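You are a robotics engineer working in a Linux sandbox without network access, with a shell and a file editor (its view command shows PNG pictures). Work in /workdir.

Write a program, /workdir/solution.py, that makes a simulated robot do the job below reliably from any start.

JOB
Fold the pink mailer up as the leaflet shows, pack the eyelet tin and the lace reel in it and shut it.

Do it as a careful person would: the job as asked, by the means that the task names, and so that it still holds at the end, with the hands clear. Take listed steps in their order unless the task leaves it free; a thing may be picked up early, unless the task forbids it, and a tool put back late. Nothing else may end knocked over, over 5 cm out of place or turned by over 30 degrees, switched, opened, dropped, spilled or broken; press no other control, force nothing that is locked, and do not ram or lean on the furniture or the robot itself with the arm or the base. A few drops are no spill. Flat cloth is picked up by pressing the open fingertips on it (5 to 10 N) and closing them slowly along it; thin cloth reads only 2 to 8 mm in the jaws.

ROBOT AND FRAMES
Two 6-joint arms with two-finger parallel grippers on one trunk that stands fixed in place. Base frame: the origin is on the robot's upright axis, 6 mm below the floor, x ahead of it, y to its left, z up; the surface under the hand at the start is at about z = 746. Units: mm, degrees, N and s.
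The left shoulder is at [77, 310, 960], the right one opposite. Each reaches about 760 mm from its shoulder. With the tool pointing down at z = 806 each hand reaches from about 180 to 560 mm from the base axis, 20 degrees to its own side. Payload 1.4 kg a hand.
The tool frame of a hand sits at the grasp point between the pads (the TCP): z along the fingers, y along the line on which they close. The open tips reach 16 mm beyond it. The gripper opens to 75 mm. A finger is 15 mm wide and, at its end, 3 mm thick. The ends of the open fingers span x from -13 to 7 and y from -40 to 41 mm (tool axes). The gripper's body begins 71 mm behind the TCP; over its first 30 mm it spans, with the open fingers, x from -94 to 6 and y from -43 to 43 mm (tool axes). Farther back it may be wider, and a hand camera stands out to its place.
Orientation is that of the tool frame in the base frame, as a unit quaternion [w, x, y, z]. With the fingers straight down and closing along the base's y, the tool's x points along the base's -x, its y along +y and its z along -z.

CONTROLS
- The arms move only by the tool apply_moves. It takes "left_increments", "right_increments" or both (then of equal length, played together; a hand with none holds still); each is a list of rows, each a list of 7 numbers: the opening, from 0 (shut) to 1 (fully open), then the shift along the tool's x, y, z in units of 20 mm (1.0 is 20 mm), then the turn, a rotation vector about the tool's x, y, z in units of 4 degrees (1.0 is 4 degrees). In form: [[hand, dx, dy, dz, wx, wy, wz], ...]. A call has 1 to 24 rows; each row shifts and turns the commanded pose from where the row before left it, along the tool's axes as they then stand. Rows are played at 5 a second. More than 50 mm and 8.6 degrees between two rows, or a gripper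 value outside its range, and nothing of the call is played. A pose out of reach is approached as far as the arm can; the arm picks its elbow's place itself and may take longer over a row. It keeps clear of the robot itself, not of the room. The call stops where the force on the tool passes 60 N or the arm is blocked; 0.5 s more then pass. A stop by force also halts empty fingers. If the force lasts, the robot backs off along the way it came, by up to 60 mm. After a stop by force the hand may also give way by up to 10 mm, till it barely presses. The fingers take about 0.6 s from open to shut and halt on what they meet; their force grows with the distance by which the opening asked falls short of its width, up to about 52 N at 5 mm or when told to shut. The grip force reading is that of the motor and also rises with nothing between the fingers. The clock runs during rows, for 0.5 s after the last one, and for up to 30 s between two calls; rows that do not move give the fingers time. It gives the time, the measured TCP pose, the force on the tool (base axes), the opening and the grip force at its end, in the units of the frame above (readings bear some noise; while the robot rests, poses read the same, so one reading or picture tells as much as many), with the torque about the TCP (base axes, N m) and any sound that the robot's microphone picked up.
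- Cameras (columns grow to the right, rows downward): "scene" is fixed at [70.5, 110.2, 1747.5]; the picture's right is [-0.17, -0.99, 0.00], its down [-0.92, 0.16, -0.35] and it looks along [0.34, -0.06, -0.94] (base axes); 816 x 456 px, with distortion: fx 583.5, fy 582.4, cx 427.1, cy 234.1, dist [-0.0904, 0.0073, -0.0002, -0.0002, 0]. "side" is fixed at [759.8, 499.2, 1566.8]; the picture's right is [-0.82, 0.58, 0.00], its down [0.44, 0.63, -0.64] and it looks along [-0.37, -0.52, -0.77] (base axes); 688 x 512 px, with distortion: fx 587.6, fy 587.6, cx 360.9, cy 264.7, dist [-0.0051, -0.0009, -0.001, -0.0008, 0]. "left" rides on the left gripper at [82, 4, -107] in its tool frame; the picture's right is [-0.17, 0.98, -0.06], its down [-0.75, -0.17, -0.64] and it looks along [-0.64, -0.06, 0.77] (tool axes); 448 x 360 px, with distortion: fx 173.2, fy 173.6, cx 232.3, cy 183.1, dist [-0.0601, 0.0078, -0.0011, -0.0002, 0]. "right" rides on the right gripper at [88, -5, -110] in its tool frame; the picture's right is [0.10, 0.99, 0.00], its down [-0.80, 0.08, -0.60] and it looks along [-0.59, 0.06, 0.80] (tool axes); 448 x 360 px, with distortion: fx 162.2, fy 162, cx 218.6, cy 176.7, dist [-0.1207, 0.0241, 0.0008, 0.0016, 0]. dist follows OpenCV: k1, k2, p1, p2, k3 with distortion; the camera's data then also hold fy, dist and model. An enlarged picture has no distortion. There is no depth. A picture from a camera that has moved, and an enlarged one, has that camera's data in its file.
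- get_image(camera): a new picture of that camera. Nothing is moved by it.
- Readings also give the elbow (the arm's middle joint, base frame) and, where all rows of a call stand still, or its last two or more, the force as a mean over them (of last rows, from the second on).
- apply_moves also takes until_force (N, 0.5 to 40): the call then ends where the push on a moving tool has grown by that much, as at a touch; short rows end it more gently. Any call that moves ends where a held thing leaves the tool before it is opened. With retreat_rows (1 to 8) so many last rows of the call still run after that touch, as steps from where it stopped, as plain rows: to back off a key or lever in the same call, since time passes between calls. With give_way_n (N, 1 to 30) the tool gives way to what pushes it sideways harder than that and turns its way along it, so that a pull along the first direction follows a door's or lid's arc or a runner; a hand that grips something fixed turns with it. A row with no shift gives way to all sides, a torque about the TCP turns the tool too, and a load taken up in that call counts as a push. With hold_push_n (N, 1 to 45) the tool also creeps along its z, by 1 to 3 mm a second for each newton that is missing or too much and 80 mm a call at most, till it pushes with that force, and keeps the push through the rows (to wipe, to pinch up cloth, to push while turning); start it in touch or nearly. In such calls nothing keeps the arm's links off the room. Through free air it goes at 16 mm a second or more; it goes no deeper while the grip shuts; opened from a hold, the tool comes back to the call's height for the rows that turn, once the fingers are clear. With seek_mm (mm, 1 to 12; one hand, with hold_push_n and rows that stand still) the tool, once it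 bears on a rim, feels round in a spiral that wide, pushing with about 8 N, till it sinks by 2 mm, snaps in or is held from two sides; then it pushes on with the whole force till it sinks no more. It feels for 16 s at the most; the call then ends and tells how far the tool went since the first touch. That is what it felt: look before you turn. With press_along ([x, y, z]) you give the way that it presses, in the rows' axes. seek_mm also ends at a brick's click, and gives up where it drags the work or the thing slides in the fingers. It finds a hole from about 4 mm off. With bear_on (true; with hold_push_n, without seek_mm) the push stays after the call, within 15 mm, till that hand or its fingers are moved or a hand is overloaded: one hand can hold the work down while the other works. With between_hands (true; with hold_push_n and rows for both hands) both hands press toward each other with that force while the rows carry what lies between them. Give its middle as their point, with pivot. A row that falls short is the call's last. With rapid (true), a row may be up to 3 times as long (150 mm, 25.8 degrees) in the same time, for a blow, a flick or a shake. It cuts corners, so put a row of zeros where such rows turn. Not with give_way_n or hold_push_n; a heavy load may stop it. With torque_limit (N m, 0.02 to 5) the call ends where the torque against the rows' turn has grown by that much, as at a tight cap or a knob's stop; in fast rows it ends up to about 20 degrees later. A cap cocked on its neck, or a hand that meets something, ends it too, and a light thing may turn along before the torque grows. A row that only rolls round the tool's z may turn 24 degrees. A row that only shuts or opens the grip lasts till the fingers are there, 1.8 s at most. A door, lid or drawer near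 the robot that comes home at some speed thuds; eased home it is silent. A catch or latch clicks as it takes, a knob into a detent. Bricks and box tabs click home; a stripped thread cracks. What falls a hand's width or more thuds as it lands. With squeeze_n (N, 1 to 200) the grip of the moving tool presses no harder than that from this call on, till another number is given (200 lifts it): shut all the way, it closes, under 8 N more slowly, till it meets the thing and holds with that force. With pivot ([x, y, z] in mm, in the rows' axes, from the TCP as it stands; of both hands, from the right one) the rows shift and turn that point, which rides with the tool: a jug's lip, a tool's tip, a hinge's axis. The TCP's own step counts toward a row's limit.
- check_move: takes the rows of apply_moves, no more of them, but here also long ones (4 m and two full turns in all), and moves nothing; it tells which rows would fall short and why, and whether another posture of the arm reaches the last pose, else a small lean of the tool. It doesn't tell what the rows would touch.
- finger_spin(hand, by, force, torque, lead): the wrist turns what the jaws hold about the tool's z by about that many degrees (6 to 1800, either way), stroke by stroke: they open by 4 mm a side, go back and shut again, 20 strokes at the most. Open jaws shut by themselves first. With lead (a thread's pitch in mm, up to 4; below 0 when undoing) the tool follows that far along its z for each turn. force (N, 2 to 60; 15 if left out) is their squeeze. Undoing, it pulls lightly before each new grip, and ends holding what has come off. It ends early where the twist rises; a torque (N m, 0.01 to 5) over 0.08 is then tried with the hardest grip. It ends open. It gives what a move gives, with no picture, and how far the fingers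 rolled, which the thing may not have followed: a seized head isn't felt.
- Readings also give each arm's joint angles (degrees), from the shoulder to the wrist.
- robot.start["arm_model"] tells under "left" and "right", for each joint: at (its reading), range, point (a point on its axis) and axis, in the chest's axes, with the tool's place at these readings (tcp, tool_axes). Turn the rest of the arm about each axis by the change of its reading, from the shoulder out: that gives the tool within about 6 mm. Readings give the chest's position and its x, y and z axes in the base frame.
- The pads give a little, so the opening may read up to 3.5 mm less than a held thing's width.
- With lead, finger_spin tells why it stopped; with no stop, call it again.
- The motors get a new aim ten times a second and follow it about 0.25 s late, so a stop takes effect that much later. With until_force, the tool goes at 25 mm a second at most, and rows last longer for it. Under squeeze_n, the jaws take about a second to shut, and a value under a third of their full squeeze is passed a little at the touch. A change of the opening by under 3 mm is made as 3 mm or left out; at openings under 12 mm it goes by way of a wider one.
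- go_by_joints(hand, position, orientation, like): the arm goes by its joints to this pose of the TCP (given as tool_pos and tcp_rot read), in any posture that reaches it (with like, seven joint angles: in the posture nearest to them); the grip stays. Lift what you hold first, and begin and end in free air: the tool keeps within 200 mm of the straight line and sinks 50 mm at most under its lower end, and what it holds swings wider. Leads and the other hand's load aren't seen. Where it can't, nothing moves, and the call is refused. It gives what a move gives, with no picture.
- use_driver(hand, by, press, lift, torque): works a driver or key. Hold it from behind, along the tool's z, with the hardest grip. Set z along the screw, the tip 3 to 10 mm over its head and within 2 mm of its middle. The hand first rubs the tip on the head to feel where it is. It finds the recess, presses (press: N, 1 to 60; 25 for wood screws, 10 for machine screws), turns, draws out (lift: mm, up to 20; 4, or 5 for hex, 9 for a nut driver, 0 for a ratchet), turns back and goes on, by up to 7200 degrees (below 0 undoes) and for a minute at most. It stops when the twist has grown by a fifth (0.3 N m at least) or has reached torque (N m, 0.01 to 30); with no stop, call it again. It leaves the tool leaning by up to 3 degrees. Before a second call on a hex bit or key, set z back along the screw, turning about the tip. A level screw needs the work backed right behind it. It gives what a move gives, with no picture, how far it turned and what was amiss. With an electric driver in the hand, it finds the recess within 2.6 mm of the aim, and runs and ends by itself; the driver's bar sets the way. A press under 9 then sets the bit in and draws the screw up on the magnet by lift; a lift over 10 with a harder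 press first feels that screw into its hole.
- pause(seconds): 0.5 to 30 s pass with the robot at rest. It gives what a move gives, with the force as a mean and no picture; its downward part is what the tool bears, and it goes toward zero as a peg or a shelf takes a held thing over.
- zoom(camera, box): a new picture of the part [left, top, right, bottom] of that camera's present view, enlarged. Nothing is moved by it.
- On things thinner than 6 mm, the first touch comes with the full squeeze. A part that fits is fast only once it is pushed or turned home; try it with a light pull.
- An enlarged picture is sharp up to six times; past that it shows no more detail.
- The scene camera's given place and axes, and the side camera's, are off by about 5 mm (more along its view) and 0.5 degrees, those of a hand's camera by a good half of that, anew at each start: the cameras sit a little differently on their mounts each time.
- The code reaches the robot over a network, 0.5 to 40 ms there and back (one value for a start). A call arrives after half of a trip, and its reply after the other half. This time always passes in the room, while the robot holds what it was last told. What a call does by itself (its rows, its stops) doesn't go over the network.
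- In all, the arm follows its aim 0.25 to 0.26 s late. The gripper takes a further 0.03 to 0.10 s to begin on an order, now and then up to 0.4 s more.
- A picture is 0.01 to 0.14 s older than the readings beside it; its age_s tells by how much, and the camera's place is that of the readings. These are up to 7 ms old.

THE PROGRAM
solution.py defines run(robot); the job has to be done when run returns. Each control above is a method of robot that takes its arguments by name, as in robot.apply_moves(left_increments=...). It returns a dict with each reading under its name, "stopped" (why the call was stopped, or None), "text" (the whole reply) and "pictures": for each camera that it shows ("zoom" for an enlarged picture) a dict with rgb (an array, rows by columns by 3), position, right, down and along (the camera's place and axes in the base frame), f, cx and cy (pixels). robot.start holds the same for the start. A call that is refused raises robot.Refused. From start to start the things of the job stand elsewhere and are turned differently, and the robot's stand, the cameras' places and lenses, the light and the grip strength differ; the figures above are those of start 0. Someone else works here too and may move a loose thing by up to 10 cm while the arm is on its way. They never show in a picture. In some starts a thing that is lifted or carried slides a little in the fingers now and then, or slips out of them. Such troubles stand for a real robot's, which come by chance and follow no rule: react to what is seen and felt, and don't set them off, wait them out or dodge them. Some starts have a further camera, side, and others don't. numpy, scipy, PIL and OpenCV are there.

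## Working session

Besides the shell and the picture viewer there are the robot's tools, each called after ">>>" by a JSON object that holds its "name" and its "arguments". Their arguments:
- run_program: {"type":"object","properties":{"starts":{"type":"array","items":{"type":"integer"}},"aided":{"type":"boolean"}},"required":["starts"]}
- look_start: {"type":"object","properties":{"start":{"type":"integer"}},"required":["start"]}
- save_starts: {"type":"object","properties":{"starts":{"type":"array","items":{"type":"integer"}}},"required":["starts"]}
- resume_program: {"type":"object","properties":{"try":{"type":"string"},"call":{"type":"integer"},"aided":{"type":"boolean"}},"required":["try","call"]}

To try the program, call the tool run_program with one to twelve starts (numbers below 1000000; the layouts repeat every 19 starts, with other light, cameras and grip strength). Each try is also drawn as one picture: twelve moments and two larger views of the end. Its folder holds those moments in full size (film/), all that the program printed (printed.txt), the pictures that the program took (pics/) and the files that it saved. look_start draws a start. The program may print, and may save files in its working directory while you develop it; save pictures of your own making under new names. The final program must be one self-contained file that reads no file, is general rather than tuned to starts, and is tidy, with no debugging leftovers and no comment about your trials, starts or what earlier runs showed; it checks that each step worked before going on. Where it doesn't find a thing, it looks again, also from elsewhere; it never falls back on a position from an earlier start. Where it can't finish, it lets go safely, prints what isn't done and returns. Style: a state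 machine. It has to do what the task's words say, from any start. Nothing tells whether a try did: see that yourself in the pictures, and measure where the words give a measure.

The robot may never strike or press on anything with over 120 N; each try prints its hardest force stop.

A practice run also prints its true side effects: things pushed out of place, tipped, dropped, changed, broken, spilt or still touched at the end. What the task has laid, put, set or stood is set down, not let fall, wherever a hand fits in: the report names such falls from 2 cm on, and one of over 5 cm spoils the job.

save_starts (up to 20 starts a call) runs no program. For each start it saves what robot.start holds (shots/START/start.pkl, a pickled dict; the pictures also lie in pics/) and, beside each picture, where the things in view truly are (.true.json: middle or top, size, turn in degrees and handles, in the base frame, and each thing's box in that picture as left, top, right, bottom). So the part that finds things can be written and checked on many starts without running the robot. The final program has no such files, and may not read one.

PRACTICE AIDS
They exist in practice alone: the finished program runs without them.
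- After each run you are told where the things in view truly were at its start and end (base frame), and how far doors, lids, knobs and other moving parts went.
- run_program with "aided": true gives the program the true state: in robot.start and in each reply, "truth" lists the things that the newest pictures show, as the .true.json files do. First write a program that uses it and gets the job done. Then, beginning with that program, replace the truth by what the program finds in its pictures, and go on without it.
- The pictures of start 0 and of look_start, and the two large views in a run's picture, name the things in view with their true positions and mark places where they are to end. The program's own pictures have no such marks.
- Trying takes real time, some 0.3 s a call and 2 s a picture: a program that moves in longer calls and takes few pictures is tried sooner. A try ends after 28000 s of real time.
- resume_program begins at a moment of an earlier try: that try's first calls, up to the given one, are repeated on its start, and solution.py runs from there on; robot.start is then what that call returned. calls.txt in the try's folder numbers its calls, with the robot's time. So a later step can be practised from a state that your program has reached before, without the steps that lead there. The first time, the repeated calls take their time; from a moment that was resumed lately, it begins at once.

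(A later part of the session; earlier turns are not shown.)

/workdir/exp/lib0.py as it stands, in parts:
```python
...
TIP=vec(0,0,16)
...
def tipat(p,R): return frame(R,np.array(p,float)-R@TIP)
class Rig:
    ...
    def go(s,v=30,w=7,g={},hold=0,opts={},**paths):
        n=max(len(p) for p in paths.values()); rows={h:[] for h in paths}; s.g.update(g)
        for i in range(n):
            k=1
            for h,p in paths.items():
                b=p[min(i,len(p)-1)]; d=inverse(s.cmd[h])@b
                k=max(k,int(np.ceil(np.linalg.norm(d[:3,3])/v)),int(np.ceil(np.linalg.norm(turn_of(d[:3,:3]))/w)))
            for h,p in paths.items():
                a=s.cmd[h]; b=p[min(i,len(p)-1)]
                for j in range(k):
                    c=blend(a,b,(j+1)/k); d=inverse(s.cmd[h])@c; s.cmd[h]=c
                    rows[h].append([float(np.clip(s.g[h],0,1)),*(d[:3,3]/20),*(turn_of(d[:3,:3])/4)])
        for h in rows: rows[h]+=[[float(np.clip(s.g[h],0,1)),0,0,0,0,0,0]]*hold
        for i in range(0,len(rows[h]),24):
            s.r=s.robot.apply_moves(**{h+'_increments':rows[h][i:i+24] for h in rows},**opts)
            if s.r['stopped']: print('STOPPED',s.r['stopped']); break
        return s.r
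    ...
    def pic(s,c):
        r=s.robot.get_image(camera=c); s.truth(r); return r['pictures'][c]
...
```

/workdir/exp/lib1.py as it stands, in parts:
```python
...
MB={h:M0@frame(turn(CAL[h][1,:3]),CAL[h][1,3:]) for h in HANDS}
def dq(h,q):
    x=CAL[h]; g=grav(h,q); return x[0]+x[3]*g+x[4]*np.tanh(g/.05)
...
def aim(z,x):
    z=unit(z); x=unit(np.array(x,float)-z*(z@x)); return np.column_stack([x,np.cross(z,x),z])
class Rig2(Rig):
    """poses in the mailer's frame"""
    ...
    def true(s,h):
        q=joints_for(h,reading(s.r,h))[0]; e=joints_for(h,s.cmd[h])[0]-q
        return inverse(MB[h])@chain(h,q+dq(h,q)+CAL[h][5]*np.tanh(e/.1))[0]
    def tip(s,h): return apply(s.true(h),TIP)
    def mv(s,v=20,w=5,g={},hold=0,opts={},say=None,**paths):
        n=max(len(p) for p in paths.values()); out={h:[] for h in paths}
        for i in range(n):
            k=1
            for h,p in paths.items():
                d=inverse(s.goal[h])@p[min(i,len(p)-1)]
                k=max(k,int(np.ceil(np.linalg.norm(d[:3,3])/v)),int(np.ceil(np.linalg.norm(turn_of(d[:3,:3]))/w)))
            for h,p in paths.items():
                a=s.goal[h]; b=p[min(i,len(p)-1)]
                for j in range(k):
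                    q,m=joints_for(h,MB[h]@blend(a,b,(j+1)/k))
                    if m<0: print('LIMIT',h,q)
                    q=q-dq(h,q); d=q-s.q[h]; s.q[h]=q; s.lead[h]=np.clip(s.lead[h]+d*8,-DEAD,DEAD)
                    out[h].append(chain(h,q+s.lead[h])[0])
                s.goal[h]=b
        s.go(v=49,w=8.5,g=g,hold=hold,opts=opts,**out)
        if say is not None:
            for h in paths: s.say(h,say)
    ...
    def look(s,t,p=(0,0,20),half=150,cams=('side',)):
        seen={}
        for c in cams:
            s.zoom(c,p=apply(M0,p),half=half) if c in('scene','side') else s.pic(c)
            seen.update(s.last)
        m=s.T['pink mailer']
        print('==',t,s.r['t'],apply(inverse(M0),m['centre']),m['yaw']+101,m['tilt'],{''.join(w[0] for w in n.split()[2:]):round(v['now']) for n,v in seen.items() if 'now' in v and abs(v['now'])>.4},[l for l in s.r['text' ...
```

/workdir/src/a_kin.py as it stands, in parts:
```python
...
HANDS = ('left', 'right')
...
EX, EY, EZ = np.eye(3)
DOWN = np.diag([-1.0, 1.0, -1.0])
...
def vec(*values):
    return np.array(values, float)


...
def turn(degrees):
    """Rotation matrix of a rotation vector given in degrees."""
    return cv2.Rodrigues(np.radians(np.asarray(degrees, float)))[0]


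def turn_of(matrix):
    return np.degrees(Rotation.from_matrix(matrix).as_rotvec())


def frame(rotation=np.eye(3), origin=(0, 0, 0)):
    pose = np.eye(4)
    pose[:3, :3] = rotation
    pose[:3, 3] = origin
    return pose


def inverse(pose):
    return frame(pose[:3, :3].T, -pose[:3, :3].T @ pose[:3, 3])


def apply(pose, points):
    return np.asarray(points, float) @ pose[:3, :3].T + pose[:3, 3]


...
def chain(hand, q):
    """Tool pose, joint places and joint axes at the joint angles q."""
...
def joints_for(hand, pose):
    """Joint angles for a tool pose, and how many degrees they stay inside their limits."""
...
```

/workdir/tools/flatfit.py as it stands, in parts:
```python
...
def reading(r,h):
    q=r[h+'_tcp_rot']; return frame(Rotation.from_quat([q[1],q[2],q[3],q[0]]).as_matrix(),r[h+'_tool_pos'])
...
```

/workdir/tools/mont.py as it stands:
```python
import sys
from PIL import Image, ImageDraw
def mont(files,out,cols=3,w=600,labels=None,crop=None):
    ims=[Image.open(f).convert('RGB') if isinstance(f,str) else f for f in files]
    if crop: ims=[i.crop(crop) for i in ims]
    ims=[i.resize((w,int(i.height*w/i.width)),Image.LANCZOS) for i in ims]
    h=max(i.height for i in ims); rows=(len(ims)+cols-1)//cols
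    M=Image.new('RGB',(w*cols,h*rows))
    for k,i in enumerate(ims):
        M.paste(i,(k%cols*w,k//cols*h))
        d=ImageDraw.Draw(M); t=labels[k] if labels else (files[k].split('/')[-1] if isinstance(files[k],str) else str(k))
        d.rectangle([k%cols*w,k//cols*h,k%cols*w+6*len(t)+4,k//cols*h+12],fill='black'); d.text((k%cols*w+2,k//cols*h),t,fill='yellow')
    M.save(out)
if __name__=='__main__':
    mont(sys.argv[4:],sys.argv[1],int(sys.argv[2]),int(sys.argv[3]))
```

>>> {"name": "run_program", "arguments": {"starts": [0], "aided": true}}

```text
start 0: the program ran to its end; ended at 52 s after 40 calls; force stops 0; side effects: mailer left inner is still touched; picture: runs/006_start0/film.png
truly, at the start (base frame, mm): pink mailer middle [334.0, -16.0, 748.0], turned -101.0 degrees; eyelet tin middle [511.0, 215.0, 754.0], turned -42.0 degrees; pink mailer inside top [338.0, -17.0, 749.0], turned -101.0 degrees; lace reel middle [435.0, -224.0, 755.0], turned 5.0 degrees; spacer strip middle [227.0, 436.0, 759.0], turned 12.0 degrees; board rest middle [239.0, 494.0, 752.0], turned -6.0 degrees; spacer strip middle [240.0, 534.0, 759.0], turned -12.0 degrees; spacer strip middle [237.0, 389.0, 759.0], turned 12.0 degrees; pink mailer right inner wall middle [301.0, -189.0, 748.0], turned to -0.0 degrees (shut 90.0, open 0.0); pink mailer right wall top middle [307.0, -157.0, 748.0], turned to -0.0 degrees (shut 90.0, open 0.0); spacer strip middle [178.0, 485.0, 755.0], turned -26.0 degrees; pink mailer right back ear middle [393.0, -126.0, 748.0], turned to 0.0 degrees (shut 90.0, open 0.0); pink mailer right outer wall middle [314.0, -124.0, 748.0], turned to -0.0 degrees (shut 90.0, open 0.0); book back board middle [359.0, 513.0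, 769.0], turned -78.0 degrees; spacer strip middle [197.0, 577.0, 756.0], turned 12.0 degrees; pink mailer right lid wing middle [472.0, -134.0, 748.0], turned to 0.0 degrees (shut 90.0, open 0.0)
truly, at the end (base frame, mm): pink mailer middle [343.0, -22.0, 748.0], turned -101.0 degrees; eyelet tin middle [511.0, 215.0, 754.0], turned -42.0 degrees; pink mailer inside top [347.0, -23.0, 749.0], turned -101.0 degrees; lace reel middle [435.0, -224.0, 755.0], turned 5.0 degrees; pink mailer left outer wall middle [364.0, 85.0, 748.0], turned to -0.0 degrees (shut 90.0, open 0.0); pink mailer left back ear middle [438.0, 58.0, 748.0], turned to 0.0 degrees (shut 90.0, open 0.0); pink mailer left wall top middle [370.0, 118.0, 748.0], turned to -0.1 degrees (shut 90.0, open 0.0); pink mailer front wall middle [265.0, -7.0, 748.0], turned to 0.0 degrees (shut 90.0, open 0.0); pink mailer left front ear middle [285.0, 87.0, 748.0], turned to 0.0 degrees (shut 90.0, open 0.0); pink mailer back wall middle [421.0, -37.0, 748.0], turned to -0.0 degrees (shut 90.0, open 0.0); pink mailer left inner wall middle [376.0, 151.0, 748.0], turned to 0.1 degrees (shut 90.0, open 0.0); pink mailer right front ear middle [248.0, -102.0, 748.0], turned to 0.0 degrees (shut 90.0, open 0.0); pink mailer left lid wing middle [514.0, 36.0, 748.0], turned to 0.0 degrees (shut 90.0, open 0.0); pink mailer lid middle [498.0, -52.0, 748.0], turned to 0.0 degrees (shut 90.0, open 0.0); pink mailer right outer wall middle [322.0, -129.0, 748.0], turned to 0.0 degrees (shut 90.0, open 0.0); pink mailer right back ear middle [401.0, -131.0, 748.0], turned to 0.0 degrees (shut 90.0, open 0.0)
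truly, parts that move: pink mailer right inner wall turns from 90 (shut) to 0 (open) degrees: -0 at the start, -0 to -0 on the way, -0 at the end; pink mailer right wall top turns from 90 (shut) to 0 (open) degrees: -0 at the start, -0 to -0 on the way, -0 at the end; pink mailer right back ear turns from 90 (shut) to 0 (open) degrees: 0 at the start, 0 to 0 on the way, 0 at the end; pink mailer right outer wall turns from 90 (shut) to 0 (open) degrees: -0 at the start, -0 to -0 on the way, 0 at the end; pink mailer right lid wing turns from 90 (shut) to 0 (open) degrees: 0 at the start, 0 to 0 on the way, 0 at the end; pink mailer left outer wall turns from 90 (shut) to 0 (open) degrees: -0 at the start, -0 to -0 on the way, -0 at the end; pink mailer front wall turns from 90 (shut) to 0 (open) degrees: 0 at the start, 0 to 0 on the way, 0 at the end; pink mailer right front ear turns from 90 (shut) to 0 (open) degrees: -0 at the start, -0 to -0 on the way, 0 at the end
oal [-102.   35.   -3.] tip [-103.7    5.    11.9] F [-3.4 -4.4  1.2] lag [ 5.1  3.2 -0.3 -4.4 -0.2 44.1] w 0.0
== push 31.6 [10.  -4.2  0. ] 0.0 0 {} 
LIMIT right [ 60.   31.5 117.7  30.9  89.1 161.9]
LIMIT right [ 59.9  31.2 117.6  31.4  89.1 161.8]
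lift r goal [-101.8   35.     1.6] tip [-106.     4.4   14.7] F [-1.2 -0.8 -0.9] lag [ 5.3  1.1 -0.1 -4.5  0.7 44.4] w 0.0
== lift 32.7 [10.  -4.2  0. ] 0.0 0 {} 
LIMIT right [ 59.9  30.8 117.5  31.8  89.1 161.8]
LIMIT right [ 59.8  30.5 117.3  32.3  89.1 161.7]
lift r goal [-101.2   35.     6.2] tip [-105.8    4.    17.8] F [-1.4 -1.4 -1.7] lag [ 5.2  0.7  0.1 -4.7  0.7 44.3] w 0.0
== lift 33.7 [10.  -4.2  0. ] 0.0 0 {} 
LIMIT right [ 59.7  30.2 117.2  32.8  89.1 161.6]
LIMIT right [ 59.6  29.8 117.   33.3  89.1 161.5]
lift r goal [-100.2   35.    10.7] tip [-104.6    3.6   21.9] F [-0.3 -0.9 -2.3] lag [ 5.2  0.5  0.3 -4.9  0.6 44.3] w 0.0
== lift 34.7 [10.  -4.2  0. ] 0.0 0 {} 
LIMIT right [ 59.5  29.5 116.9  33.7  89.1 161.4]
LIMIT right [ 59.4  29.2 116.7  34.2  89.1 161.3]
lift r goal [-98.8  35.   15.1] tip [-104.4    3.1   26.4] F [-0.9 -0.3 -2.8] lag [ 5.1  0.3  0.7 -5.5  0.7 44.3] w 0.0
== lift 35.6 [10.  -4.2  0. ] 0.0 0 {} 
LIMIT right [ 59.2  29.  116.5  34.7  89.1 161.1]
LIMIT right [ 59.1  28.7 116.3  35.1  89.1 161. ]
LIMIT right [ 58.9  28.5 116.   35.6  89.1 160.8]
LIMIT right [ 58.8  28.2 115.8  36.1  89.1 160.7]
lift r goal [-94.9  35.   23.5] tip [-97.9  12.1  37.3] F [-0.6  0.4 -2.9] lag [ 4.8  0.4  1.2 -4.1  0.7 43.8] w 0.0
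== lift 37.0 [10.  -4.2  0. ] 0.0 0 {} 
LIMIT right [ 58.5  28.1 115.6  36.5  89.1 160.4]
LIMIT right [ 58.3  27.9 115.3  36.9  89.1 160.2]
LIMIT right [ 58.1  27.7 115.1  37.4  89.1 160. ]
LIMIT right [ 57.9  27.5 114.8  37.8  89.1 159.8]
lift r goal [-89.6  35.   31.1] tip [-94.6  16.9  45.4] F [-1.   0.3 -0.9] lag [ 4.2 -0.3  2.5 -4.6  0.7 43. ] w 0.0
== lift 38.5 [10.  -4.2  0. ] 0.0 0 {} 
LIMIT right [ 57.6  27.4 114.6  38.2  89.1 159.5]
LIMIT right [ 57.4  27.3 114.3  38.6  89.1 159.3]
LIMIT right [ 57.1  27.2 114.   39.   89.2 159. ]
LIMIT right [ 56.9  27.  113.7  39.4  89.2 158.8]
lift r goal [-83.1  35.   37.6] tip [-89.4  20.7  53.4] F [-1.3 -0.7 -1.7] lag [ 3.6 -0.7  3.5 -5.1  0.7 42.4] w 0.0
== lift 39.9 [10.  -4.2  0. ] 0.0 0 {} 
LIMIT right [ 59.1  25.8 114.9  39.4  89.1 161. ]
LIMIT right [ 61.3  24.7 115.9  39.5  89.1 163.2]
LIMIT right [ 63.7  23.7 116.7  39.7  89.1 165.6]
== rel 41.0 [10.  -4.2  0. ] 0.0 0 {} 
== rel 51.6 [10.  -4.2  0. ] 0.0 0 {}
```

```bash
cd /workdir && cat > o.sh <<'E'
cd /workdir; d=$(ls -dt runs/*/ | head -1); echo $d; cut -c1-250 $d/printed.txt | grep -E "${3:-.}"; python3 tools/mont.py v/m.png ${1:-4} ${2:-450} $(ls $d/pics/*.png | grep -v /000_); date
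E
sh o.sh
```

```text
runs/006_start0/
press l goal [10. 50. 20.] tip [ 7.4 51.2 17.2] F [-0.1  0.3  1. ] lag [ 0.4  0.4  0.4 -0.4 -0.2  0.7] w 0.0
press l goal [10. 50. 10.] tip [ 5.9 50.7  7.6] F [-1.   0.6  0.9] lag [ 0.3  0.5  0.3 -1.2 -0.2  0.7] w 0.0
press l goal [10. 50.  6.] tip [ 8.5 49.2  4.9] F [-0.7  0.8  1.8] lag [ 0.1  0.6 -0.2 -0.1 -0.2 -0. ] w 0.0
press l goal [10. 50.  4.] tip [ 8.9 48.7  4.8] F [-2.2  1.6  3.2] lag [ 0.1  0.9 -0.4 -0.4 -0.1 -0. ] w 0.0
press l goal [10. 50.  2.] tip [10.7 48.2  5. ] F [-2.8  0.5  3.6] lag [ 0.1  1.1 -0.5 -0.2  0.1 -0.1] w 0.0
press l goal [10. 50.  0.] tip [12.9 47.7  5.3] F [-3.7  0.6  3.4] lag [ 0.2  1.2 -0.1 -0.9  0.2  0.1] w 0.0
press l goal [10. 50. -3.] tip [13.  47.6  5.3] F [-3.9  0.5  7.7] lag [ 0.2  1.8 -0.4 -1.1  0.2 -0. ] w 0.0
press l goal [10. 50. -6.] tip [16.5 46.3  6.2] F [-2.9  0.7  8.9] lag [ 0.1  2.2  0.  -1.2  0.3 -0.1] w 0.0
press l goal [ 10.  50. -10.] tip [17.7 46.2  6.3] F [-4.5  1.8 12.5] lag [ 0.1  2.9 -0.  -1.6  0.5 -0.3] w 0.0
LIMIT right [ 56.4  18.  116.5  45.8  89.2 120.4]
LIMIT right [ 57.1  18.3 116.5  45.3  89.2 125.8]
LIMIT right [ 57.7  18.7 116.5  44.9  89.1 131.2]
LIMIT right [ 58.5  19.1 116.5  44.5  89.1 136.7]
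LIMIT right [ 59.2  19.6 116.4  44.2  89.1 142.2]
LIMIT right [ 60.   20.1 116.1  43.8  89.1 147.7]
LIMIT right [ 60.8  20.7 115.8  43.5  89.1 153.2]
LIMIT right [ 61.6  21.4 115.4  43.3  89.1 158.8]
LIMIT right [ 62.5  22.1 114.9  43.1  89.1 164.4]
LIMIT right [ 62.5  24.2 116.3  39.5  89.1 164.4]
LIMIT right [ 62.5  26.6 117.5  36.   89.1 164.4]
LIMIT right [ 62.6  29.1 118.5  32.5  89.1 164.5]
down r goal [-118.   35.   10.] tip [-114.7   -4.4   23.1] F [-0.9  0.9  1.8] lag [ 7.3  4.7 -2.  -2.9 -0.3 46.2] w 0.0
LIMIT right [ 62.6  30.  118.8  31.3  89.1 164.5]
down r goal [-118.   35.    4.] tip [-114.4   -5.2   15. ] F [-1.3  1.9  1.1] lag [ 7.4  4.4 -2.3 -2.5 -0.3 46.3] w 0.0
LIMIT right [ 62.6  30.5 118.9  30.7  89.1 164.5]
down r goal [-118.   35.    1.] tip [-114.3   -5.4   12.5] F [-0.1  0.7  1.6] lag [ 7.4  4.5 -2.3 -2.6 -0.4 46.3] w 0.0
LIMIT right [ 62.6  30.8 119.   30.3  89.1 164.5]
down r goal [-118.   35.   -1.] tip [-114.2   -6.    10.7] F [-0.8  1.6  1.1] lag [ 7.5  4.6 -2.5 -2.5 -0.3 46.4] w 0.0
LIMIT right [ 62.6  31.1 119.1  29.9  89.1 164.5]
down r goal [-118.   35.   -3.] tip [-114.1   -6.2    7.6] F [-0.   0.5  0.9] lag [ 7.4  4.4 -2.4 -2.4 -0.5 46.4] w 0.0
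LIMIT right [ 61.9  31.3 118.8  30.   89.1 163.8]
push r goal [-114.   35.   -3.] tip [-110.7    0.2    9.9] F [-1.6 -3.  -0.6] lag [ 6.2  4.  -2.3 -2.4 -0.3 45. ] w 0.0
LIMIT right [ 61.3  31.5 118.5  30.1  89.1 163.2]
push r goal [-110.   35.   -3.] tip [-107.2    3.9   10.3] F [-2.2 -2.7 -0.5] lag [ 5.8  3.5 -1.3 -2.8 -0.3 44.6] w 0.0
LIMIT right [ 60.6  31.7 118.1  30.3  89.1 162.5]
push r goal [-106.   35.   -3.] tip [-104.6    5.2   10. ] F [-1.6 -2.8  0.9] lag [ 5.5  3.2 -0.9 -3.  -0.3 44.3] w 0.0
LIMIT right [ 60.   31.9 117.8  30.4  89.1 161.9]
push r goal [-102.   35.   -3.] tip [-103.7    5.    11.9] F [-3.4 -4.4  1.2] lag [ 5.1  3.2 -0.3 -4.4 -0.2 44.1] w 0.0
== push 31.6 [10.  -4.2  0. ] 0.0 0 {} 
LIMIT right [ 60.   31.5 117.7  30.9  89.1 161.9]
LIMIT right [ 59.9  31.2 117.6  31.4  89.1 161.8]
lift r goal [-101.8   35.     1.6] tip [-106.     4.4   14.7] F [-1.2 -0.8 -0.9] lag [ 5.3  1.1 -0.1 -4.5  0.7 44.4] w 0.0
== lift 32.7 [10.  -4.2  0. ] 0.0 0 {} 
LIMIT right [ 59.9  30.8 117.5  31.8  89.1 161.8]
LIMIT right [ 59.8  30.5 117.3  32.3  89.1 161.7]
lift r goal [-101.2   35.     6.2] tip [-105.8    4.    17.8] F [-1.4 -1.4 -1.7] lag [ 5.2  0.7  0.1 -4.7  0.7 44.3] w 0.0
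== lift 33.7 [10.  -4.2  0. ] 0.0 0 {} 
LIMIT right [ 59.7  30.2 117.2  32.8  89.1 161.6]
LIMIT right [ 59.6  29.8 117.   33.3  89.1 161.5]
lift r goal [-100.2   35.    10.7] tip [-104.6    3.6   21.9] F [-0.3 -0.9 -2.3] lag [ 5.2  0.5  0.3 -4.9  0.6 44.3] w 0.0
== lift 34.7 [10.  -4.2  0. ] 0.0 0 {} 
LIMIT right [ 59.5  29.5 116.9  33.7  89.1 161.4]
LIMIT right [ 59.4  29.2 116.7  34.2  89.1 161.3]
lift r goal [-98.8  35.   15.1] tip [-104.4    3.1   26.4] F [-0.9 -0.3 -2.8] lag [ 5.1  0.3  0.7 -5.5  0.7 44.3] w 0.0
== lift 35.6 [10.  -4.2  0. ] 0.0 0 {} 
LIMIT right [ 59.2  29.  116.5  34.7  89.1 161.1]
LIMIT right [ 59.1  28.7 116.3  35.1  89.1 161. ]
LIMIT right [ 58.9  28.5 116.   35.6  89.1 160.8]
LIMIT right [ 58.8  28.2 115.8  36.1  89.1 160.7]
lift r goal [-94.9  35.   23.5] tip [-97.9  12.1  37.3] F [-0.6  0.4 -2.9] lag [ 4.8  0.4  1.2 -4.1  0.7 43.8] w 0.0
== lift 37.0 [10.  -4.2  0. ] 0.0 0 {} 
LIMIT right [ 58.5  28.1 115.6  36.5  89.1 160.4]
LIMIT right [ 58.3  27.9 115.3  36.9  89.1 160.2]
LIMIT right [ 58.1  27.7 115.1  37.4  89.1 160. ]
LIMIT right [ 57.9  27.5 114.8  37.8  89.1 159.8]
lift r goal [-89.6  35.   31.1] tip [-94.6  16.9  45.4] F [-1.   0.3 -0.9] lag [ 4.2 -0.3  2.5 -4.6  0.7 43. ] w 0.0
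== lift 38.5 [10.  -4.2  0. ] 0.0 0 {} 
LIMIT right [ 57.6  27.4 114.6  38.2  89.1 159.5]
LIMIT right [ 57.4  27.3 114.3  38.6  89.1 159.3]
LIMIT right [ 57.1  27.2 114.   39.   89.2 159. ]
LIMIT right [ 56.9  27.  113.7  39.4  89.2 158.8]
lift r goal [-83.1  35.   37.6] tip [-89.4  20.7  53.4] F [-1.3 -0.7 -1.7] lag [ 3.6 -0.7  3.5 -5.1  0.7 42.4] w 0.0
== lift 39.9 [10.  -4.2  0. ] 0.0 0 {} 
LIMIT right [ 59.1  25.8 114.9  39.4  89.1 161. ]
LIMIT right [ 61.3  24.7 115.9  39.5  89.1 163.2]
LIMIT right [ 63.7  23.7 116.7  39.7  89.1 165.6]
== rel 41.0 [10.  -4.2  0. ] 0.0 0 {} 
== rel 51.6 [10.  -4.2  0. ] 0.0 0 {} 
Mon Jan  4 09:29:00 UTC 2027
```

View /workdir/v/m.png

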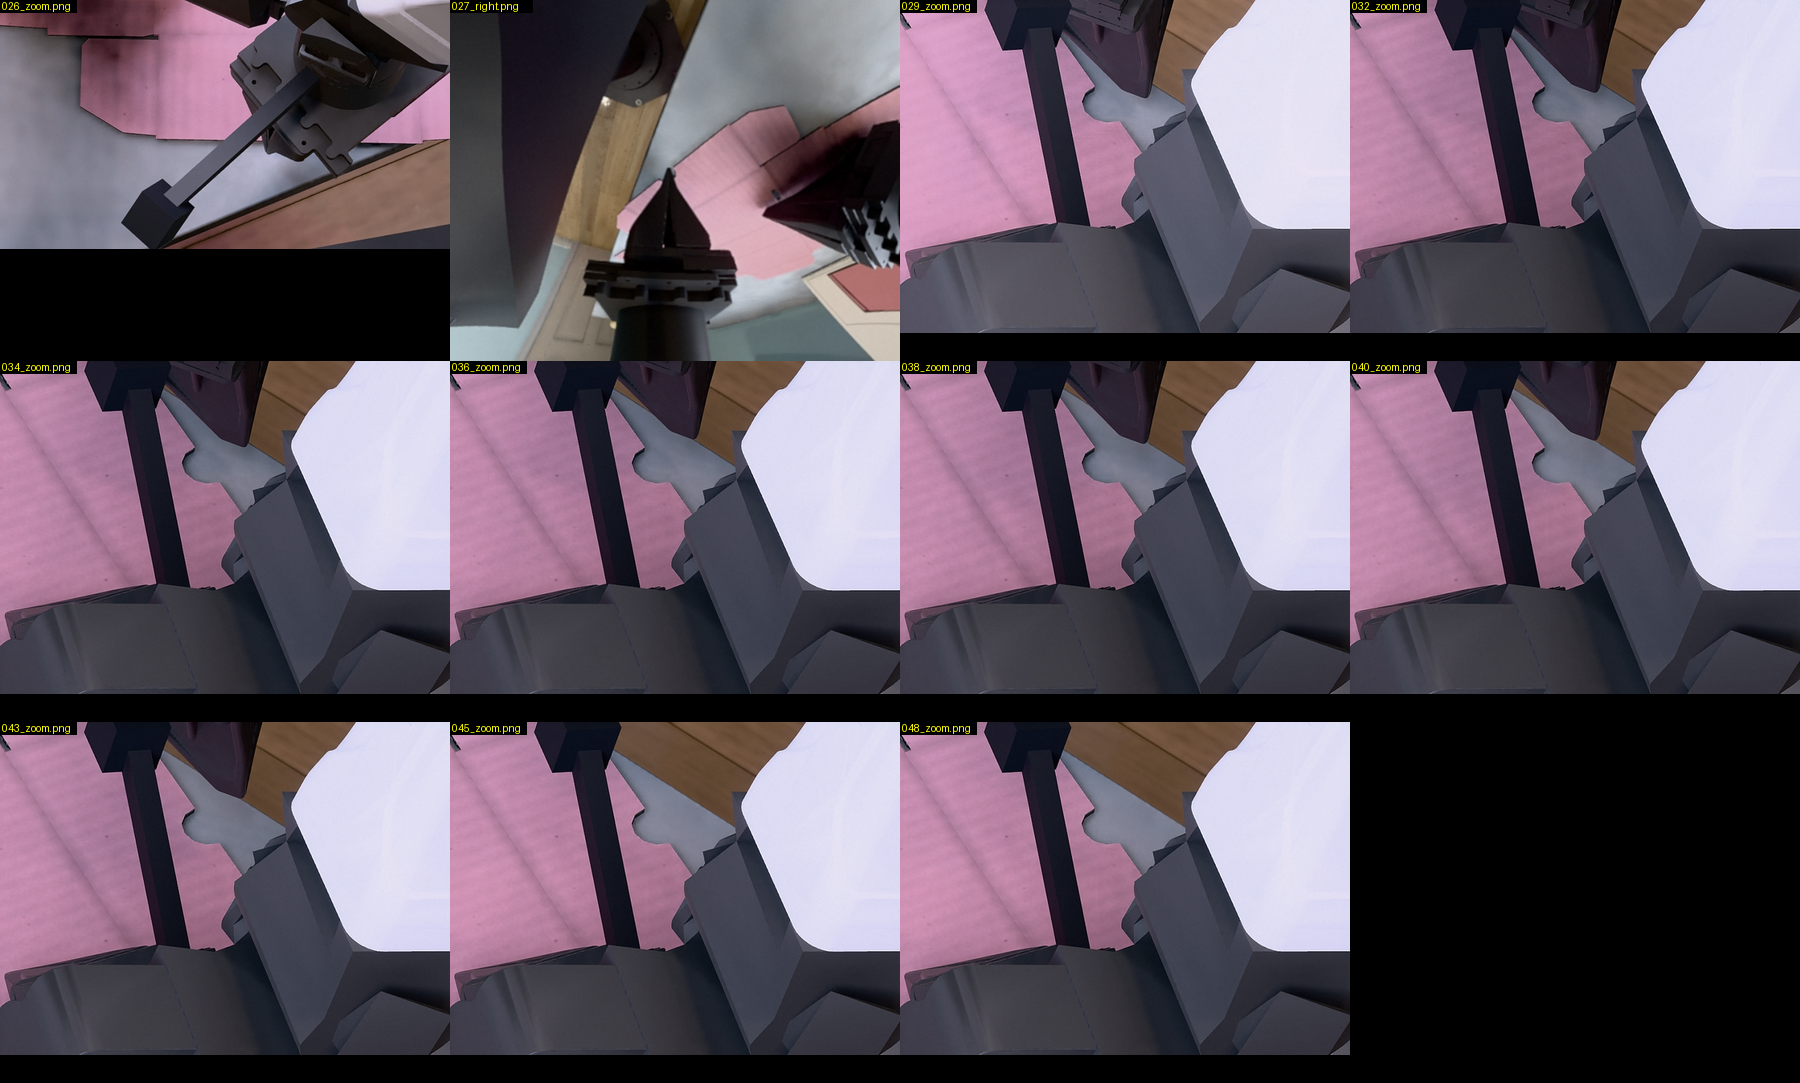

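```bash
cd /workdir && cat > tools/t5.py <<'E'
from flatfit import *
np.set_printoptions(precision=2)
for run in ('004_start0','004_start17'):
  D=pickle.load(open(f'v/{run}.pkl','rb'))
  for h in HANDS:
    L=[];Tq=[]
    for d in D['data']:
        if d['h']!=h: continue
        r=d['r']; q=joints_for(h,reading(r,h))[0]; T,P,A=chain(h,q); L.append(np.radians(joints_for(h,d['cmd'])[0]-q))
        Tq.append((np.cross(T[:3,3]-P,r[h+'_contact_force'])*A).sum(1)/1000+A@r[h+'_torque'])
    L=np.array(L);Tq=np.array(Tq)
    print(run,h,np.array([np.polyfit(L[:,j],Tq[:,j],1)[0] for j in range(6)]),np.array([np.corrcoef(L[:,j],Tq[:,j])[0,1] for j in range(6)]))
E
python3 tools/t5.py
python3 - <<'E'
s=open('exp/lib1.py').read()
s=s.replace("if m<0: print('LIMIT',h,q)","if m<0: raise Exception(f'LIMIT {h} {q} {apply(b,TIP)}')")
s=s.replace("def mv(s,v=20,w=5,g={},hold=0,opts={},say=None,**paths):","def mv(s,v=20,w=5,g={},hold=0,opts={},say=None,F={},**paths):")
s=s.replace("out[h].append(chain(h,q+s.lead[h])[0])","""T,P,A=chain(h,q); f=np.array(F.get(h,[0,0,0]),float); f=f[min(i,len(f)-1)] if f.ndim>1 else f
                    out[h].append(chain(h,q+s.lead[h]+np.degrees((np.cross(apply(T,TIP)-P,MB[h][:3,:3]@f)*A).sum(1)/1000/KP))[0])""")
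s+='''
KP=vec(80,80,80,10,10,10)
_p=print
def print(*a):
    with open('log.txt','a') as f: _p(*a,file=f)
def sind(a): return np.sin(np.radians(a))
def cosd(a): return np.cos(np.radians(a))
'''
open('exp/lib1.py','w').write(s)
E
cat > tools/mock.py <<'E'
import sys,pickle,os,json; sys.path.insert(0,'/workdir'); os.chdir('/tmp')
import solution as S, numpy as np
from scipy.spatial.transform import Rotation
class R:
    Refused=Exception
    def __init__(s):
        s.start=pickle.load(open('/workdir/shots/0/start.pkl','rb')); s.start['truth']=json.load(open('/workdir/shots/0/pics/000_scene.true.json'))['things']; s.r=dict(s.start); s.T={h:S.reading(s.r,h) for h in S.HANDS}; s.n=0
    def apply_moves(s,**k):
        s.r=dict(s.r); s.n+=1
        for h in S.HANDS:
            for row in k.get(h+'_increments',[]):
                s.T[h]=s.T[h]@S.frame(S.turn(np.array(row[4:])*4),np.array(row[1:4])*20)
                assert S.joints_for(h,s.T[h])[1]>0,(h,S.joints_for(h,s.T[h]))
            q=Rotation.from_matrix(s.T[h][:3,:3]).as_quat(); s.r[h+'_tcp_rot']=[q[3],*q[:3]]; s.r[h+'_tool_pos']=s.T[h][:3,3]
        return s.r
    def pause(s,**k): return s.r
    def get_image(s,**k): return s.r
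    def zoom(s,camera,box): return dict(s.r,pictures={'zoom':s.start['pictures'][camera]})
r=R(); S.run(r); print('mock ok',r.n)
E
cat > b.sh <<'E'
cd /workdir; cat src/a_kin.py exp/lib0.py exp/lib1.py exp/$1.py > solution.py; python3 tools/mock.py 2>&1 | grep -v '\^\^' | tail -6; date
E
cat > o.sh <<'E'
cd /workdir; d=$(ls -dt runs/*/ | head -1); echo $d; cut -c1-250 $d/log.txt | grep -E "${3:-.}"; python3 tools/mont.py v/m.png ${1:-4} ${2:-400} $(ls $d/pics/*.png | grep -v /000_); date
E
cat > exp/e1.py <<'E'
def run(robot):
    G=Rig2(robot)
    RL=aim([0.1,-.5,-.8],[-1,-.5,0])
    R=aim([.3,0.2,-1],[-.3,-1,0])
    G.mv(left=[tipat([20,50,100],RL)],right=[tipat([-115,-40,100],R)],g=dict(left=0,right=0))
    G.mv(left=[tipat([20,50,10],RL)]); G.mv(left=[tipat([20,50,3],RL)],v=3)
    for f in (4,8,12,16): G.mv(left=[tipat([20,50,3],RL)],hold=3,say='press',F=dict(left=[0,0,-f]))
    R=aim([.3,0,-1],[0,-1,0])
    G.mv(right=[tipat([-120,25,60],R)])
    for z in (10,2,-2,-4): G.mv(right=[tipat([-120,25,z],R)],say='down',hold=2)
    G.mv(right=[tipat([-112,25,-3],R)],say='push',v=2)
    G.mv(right=[tipat([-112,25,-3],R)],say='push',F=dict(right=[2,0,0]))
    G.look('push',(-90,30,10),70,('left',))
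    for a in (5,10,20,30,40):
        G.mv(right=[tipat([-49-63*cosd(a),25,63*sind(a)-3],R)],say='lift',v=3,F=dict(right=[2*cosd(a),0,-2*sind(a)]))
        G.look('lift',(-90,30,10),70,('left',))
    G.mv(right=[tipat([-125,25,45],R)]); G.look('rel',(-90,30,10),70,('left',))
    G.r=robot.pause(seconds=10); G.look('rel',(-90,30,10),70,('left',))
E
sh b.sh e1
```

```text
004_start0 left [-32.91   6.51 -92.16  27.51   4.61  -2.96] [-0.39  0.14 -0.63  0.25  0.32 -0.24]
004_start0 right [-20.86  18.17 -82.39  28.27   3.23  -6.74] [-0.29  0.41 -0.8   0.32  0.19 -0.38]
004_start17 left [-52.7   14.13 -63.7   40.75   7.05  -6.96] [-0.36  0.45 -0.79  0.55  0.32 -0.5 ]
004_start17 right [-28.86  15.07 -68.54  39.55   2.01   3.67] [-0.2   0.49 -0.83  0.53  0.1   0.27]
mock ok 20
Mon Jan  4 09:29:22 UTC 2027
```

>>> {"name": "run_program", "arguments": {"starts": [0], "aided": true}}

```text
start 0: the program ran to its end; ended at 38 s after 29 calls; force stops 0; side effects: mailer is still touched; picture: runs/007_start0/film.png
truly, at the start (base frame, mm): pink mailer middle [334.0, -16.0, 748.0], turned -101.0 degrees; eyelet tin middle [511.0, 215.0, 754.0], turned -42.0 degrees; pink mailer inside top [338.0, -17.0, 749.0], turned -101.0 degrees; lace reel middle [435.0, -224.0, 755.0], turned 5.0 degrees; spacer strip middle [227.0, 436.0, 759.0], turned 12.0 degrees; board rest middle [239.0, 494.0, 752.0], turned -6.0 degrees; spacer strip middle [240.0, 534.0, 759.0], turned -12.0 degrees; spacer strip middle [237.0, 389.0, 759.0], turned 12.0 degrees; pink mailer right inner wall middle [301.0, -189.0, 748.0], turned to -0.0 degrees (shut 90.0, open 0.0); pink mailer right wall top middle [307.0, -157.0, 748.0], turned to -0.0 degrees (shut 90.0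, open 0.0); spacer strip middle [178.0, 485.0, 755.0], turned -26.0 degrees; pink mailer right back ear middle [393.0, -126.0, 748.0], turned to 0.0 degrees (shut 90.0, open 0.0); pink mailer right outer wall middle [314.0, -124.0, 748.0], turned to -0.0 degrees (shut 90.0, open 0.0); book back board middle [359.0, 513.0, 769.0], turned -78.0 degrees; spacer strip middle [197.0, 577.0, 756.0], turned 12.0 degrees; pink mailer right lid wing middle [472.0, -134.0, 748.0], turned to 0.0 degrees (shut 90.0, open 0.0)
truly, at the end (base frame, mm): pink mailer middle [334.0, -17.0, 748.0], turned -101.0 degrees; eyelet tin middle [511.0, 215.0, 754.0], turned -42.0 degrees; pink mailer inside top [338.0, -17.0, 749.0], turned -101.0 degrees; lace reel middle [435.0, -224.0, 755.0], turned 5.0 degrees; pink mailer left outer wall middle [355.0, 90.0, 748.0], turned to 0.0 degrees (shut 90.0, open 0.0); pink mailer left back ear middle [429.0, 63.0, 748.0], turned to 0.0 degrees (shut 90.0, open 0.0); pink mailer left wall top middle [361.0, 124.0, 748.0], turned to -0.0 degrees (shut 90.0, open 0.0); pink mailer back wall middle [413.0, -32.0, 748.0], turned to 0.0 degrees (shut 90.0, open 0.0); pink mailer left front ear middle [276.0, 93.0, 748.0], turned to 0.0 degrees (shut 90.0, open 0.0); pink mailer front wall middle [257.0, -2.0, 748.0], turned to -0.0 degrees (shut 90.0, open 0.0); pink mailer left inner wall middle [368.0, 156.0, 748.0], turned to -0.0 degrees (shut 90.0, open 0.0); pink mailer left lid wing middle [506.0, 41.0, 748.0], turned to 0.0 degrees (shut 90.0, open 0.0); pink mailer lid middle [489.0, -46.0, 748.0], turned to -0.0 degrees (shut 90.0, open 0.0); pink mailer right front ear middle [240.0, -96.0, 748.0], turned to -0.0 degrees (shut 90.0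, open 0.0); pink mailer right back ear middle [393.0, -126.0, 748.0], turned to -0.0 degrees (shut 90.0, open 0.0); pink mailer right outer wall middle [314.0, -124.0, 748.0], turned to -0.0 degrees (shut 90.0, open 0.0)
truly, parts that move: pink mailer right inner wall turns from 90 (shut) to 0 (open) degrees: -0 at the start, -0 to -0 on the way, -0 at the end; pink mailer right wall top turns from 90 (shut) to 0 (open) degrees: -0 at the start, -0 to -0 on the way, -0 at the end; pink mailer right back ear turns from 90 (shut) to 0 (open) degrees: 0 at the start, 0 to 0 on the way, -0 at the end; pink mailer right outer wall turns from 90 (shut) to 0 (open) degrees: -0 at the start, -0 to -0 on the way, -0 at the end; pink mailer right lid wing turns from 90 (shut) to 0 (open) degrees: 0 at the start, 0 to 0 on the way, 0 at the end; pink mailer left outer wall turns from 90 (shut) to 0 (open) degrees: -0 at the start, -0 to -0 on the way, 0 at the end; pink mailer front wall turns from 90 (shut) to 0 (open) degrees: 0 at the start, 0 to 0 on the way, -0 at the end; pink mailer right front ear turns from 90 (shut) to 0 (open) degrees: -0 at the start, -0 to -0 on the way, -0 at the end
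```

```bash
sh /workdir/o.sh
```

```text
runs/007_start0/
press l goal [20. 50.  3.] tip [17.3 51.2  1.6] F [-2.7  0.3  6.3] lag [ 0.3  1.9  0.6  0.   2.1 -0.2] w 0.0
press l goal [20. 50.  3.] tip [17.2 52.   0.5] F [-1.9  2.1 10.9] lag [ 0.3  2.9  1.1  0.4  4.5 -0.6] w 0.0
press l goal [20. 50.  3.] tip [17.3 52.6 -0.1] F [-3.6  0.7 15.2] lag [ 0.3  4.   1.6  0.7  6.9 -1.1] w 0.0
press l goal [20. 50.  3.] tip [17.1 53.1 -0.6] F [-0.7  2.1 19. ] lag [ 0.3  5.1  2.   1.1  9.4 -1.6] w 0.0
down r goal [-120.   25.   10.] tip [-111.    20.5   44.8] F [ 0.6 -0.6  1.7] lag [ 2.3  4.9  2.7 -6.9  1.5  0.1] w 0.0
down r goal [-120.   25.    2.] tip [-111.    20.5   44.9] F [ 0.4 -0.6  2.3] lag [ 2.3  6.   3.  -8.3  1.5  0.1] w 0.0
down r goal [-120.   25.   -2.] tip [-111.    20.5   44.9] F [0.7 1.  2.2] lag [ 2.3  6.5  3.1 -9.   1.5  0.1] w 0.0
down r goal [-120.   25.   -4.] tip [-111.    20.5   44.9] F [1.1 0.1 2.1] lag [ 2.3  6.8  3.2 -9.3  1.5  0.1] w 0.0
push r goal [-112.   25.   -3.] tip [-102.6   20.9   46.3] F [-1.9 -3.5 -0.8] lag [ 1.5  6.1  2.5 -9.6  1.1 -0.2] w 0.0
push r goal [-112.   25.   -3.] tip [-98.   21.2  47.7] F [-3.4 -0.5 -1.1] lag [ 1.1  6.2  2.4 -9.7  2.1  0. ] w 0.0
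== push 20.6 [ 0.2 -1.   0. ] 0.0 0 {} 
lift r goal [-111.8   25.     2.5] tip [-95.8  21.   51.5] F [-1.1 -0.9 -2.2] lag [ 1.3  4.4  2.9 -9.3  1.8  0.1] w 0.0
== lift 21.6 [ 0.2 -1.   0. ] 0.0 0 {} 
lift r goal [-111.    25.     7.9] tip [-95.7  19.9  54.1] F [-3.1 -1.  -4.1] lag [ 1.2  3.8  3.3 -9.5  1.7  0.2] w 0.0
== lift 22.6 [ 0.2 -1.   0. ] 0.0 0 {} 
lift r goal [-108.2   25.    18.5] tip [-92.7  20.4  65.5] F [-1.4 -1.9 -2.2] lag [ 1.4  3.9  3.5 -9.3  1.7  0.1] w 0.0
== lift 24.0 [ 0.2 -1.   0. ] 0.0 0 {} 
lift r goal [-103.6   25.    28.5] tip [-87.6  20.9  74.7] F [-1.3  1.4 -2.2] lag [ 1.6  3.6  4.1 -9.4  1.3 -0.2] w 0.0
== lift 25.4 [ 0.2 -1.   0. ] 0.0 0 {} 
lift r goal [-97.3  25.   37.5] tip [-80.7  20.3  82.6] F [ 0.1 -0.2 -2.2] lag [ 1.8  3.1  4.8 -9.7  0.7 -0.6] w 0.0
== lift 26.8 [ 0.2 -1.   0. ] 0.0 0 {} 
== rel 27.8 [ 0.2 -1.   0. ] 0.0 0 {} 
== rel 38.4 [ 0.2 -1.   0. ] 0.0 0 {} 
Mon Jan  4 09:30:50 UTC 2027
```

View /workdir/v/m.png

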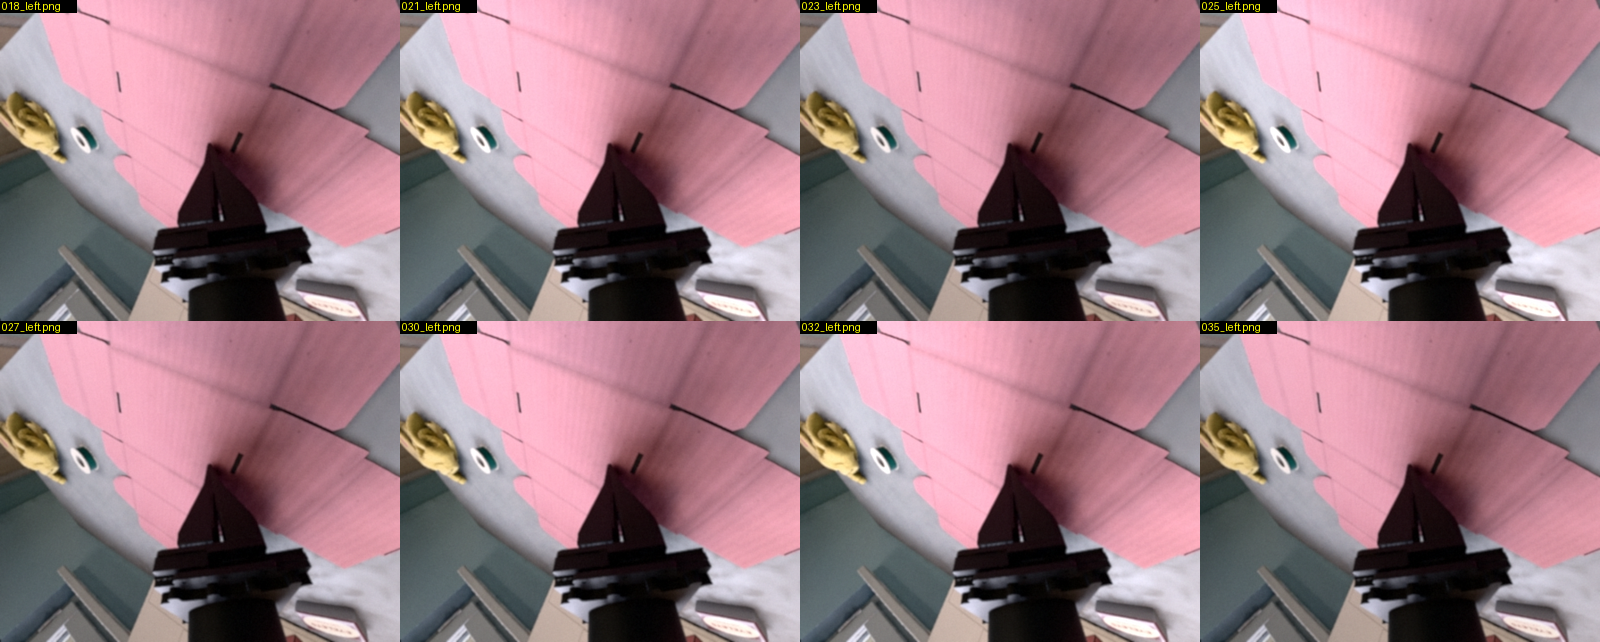

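```bash
cd /workdir && python3 - <<'E'
s=open('exp/lib0.py').read()
s=s.replace("            if s.r['stopped']:","""            ex=[l for l in s.r['text'].split('\\n') if not l.startswith(('t:','left_','right_','chest')) and 'joints allow' not in l]
            if ex: print('TEXT',ex)
            if s.r['stopped']:""")
open('exp/lib0.py','w').write(s)
E
cat > exp/e2.py <<'E'
def run(robot):
    G=Rig2(robot)
    def chk(h,*Ts):
        rows=[]; a=G.cmd[h]
        for T in Ts:
            d=inverse(a)@T; a=T; rows.append([0,*(d[:3,3]/20),*(turn_of(d[:3,:3])/4)])
        print(h,T[:3,3],robot.check_move(**{h+'_increments':rows})['text'])
    def rd(h,T):
        q=joints_for(h,MB[h]@T)[0]; return chain(h,q-dq(h,q))[0]
    G.go(left=[frame(DOWN,[350,300,850])],right=[frame(DOWN,[350,-50,850])],g=dict(left=0,right=0))
    for z in (770,850,900,950,1000): chk('right',frame(DOWN,[350,-50,z]),frame(DOWN,[100,-50,z]))
    Rz=turn(-80*EZ)@DOWN
    for z in (770,850): chk('right',frame(Rz,[350,-50,z]),frame(Rz,[100,-50,z]))
    Rz=turn(80*EZ)@DOWN
    for z in (770,850): chk('right',frame(Rz,[350,-50,z]),frame(Rz,[100,-50,z]))
    G.go(left=[frame(DOWN,[350,100,850])],right=[frame(DOWN,[350,-150,850])])
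    chk('right',frame(DOWN,[350,100,850]))
    for a in (15,30,45):
        G.go(left=[frame(turn(-a*EX)@DOWN,[350,50,850])],right=[frame(turn(a*EX)@DOWN,[350,-150,850])])
        chk('right',frame(turn(a*EX)@DOWN,[350,80,850]))
    G.go(right=[frame(turn(a*EX)@DOWN,[350,15,850])],v=10); print(G.r['right_tool_pos'],G.r['left_tool_pos']); G.pic('side')
    G.go(left=[frame(DOWN,[350,200,850])],right=[frame(DOWN,[350,-200,850])])
    G.goal={h:G.true(h) for h in HANDS}
    RL=aim([0.1,-.5,-.8],[-.3,-1,0])
    R=aim([0,.3,-1],[-1,0,0])
    G.mv(left=[tipat([0,0,100],RL)],right=[tipat([-25,-215,100],R)])
    G.mv(left=[tipat([0,0,10],RL)]); G.mv(left=[tipat([0,0,3],RL)],v=3)
    for f in (6,12): G.mv(left=[tipat([0,0,3],RL)],say='press',F=dict(left=[0,0,-f]))
    for z in (10,2,-2,-4): G.mv(right=[tipat([-25,-215,z],R)],say='down',hold=2)
    G.mv(right=[tipat([-25,-207,-2],R)],say='push',v=2)
    G.mv(right=[tipat([-25,-207,-2],R)],say='push',F=dict(right=[0,2,0]))
    G.look('push',(0,-150,10),70)
    for a in (3,6,10,20,30):
        G.mv(right=[tipat([-25,-78-129*cosd(a),129*sind(a)-2],R)],say='lift',v=3,F=dict(right=[0,2*cosd(a),-2*sind(a)]))
        G.look('lift',(0,-150,10),70)
    G.mv(right=[tipat([-25,-230,65],R)]); G.look('rel',(0,-150,10),70)
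    G.r=robot.pause(seconds=10); G.look('rel',(0,-150,10),70)
E
sed -i "s/    def pause/    def check_move(s,**k): return s.r\n    def pause/" tools/mock.py; sh b.sh e2
```

```text
mock ok 24
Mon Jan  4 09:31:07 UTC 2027
```

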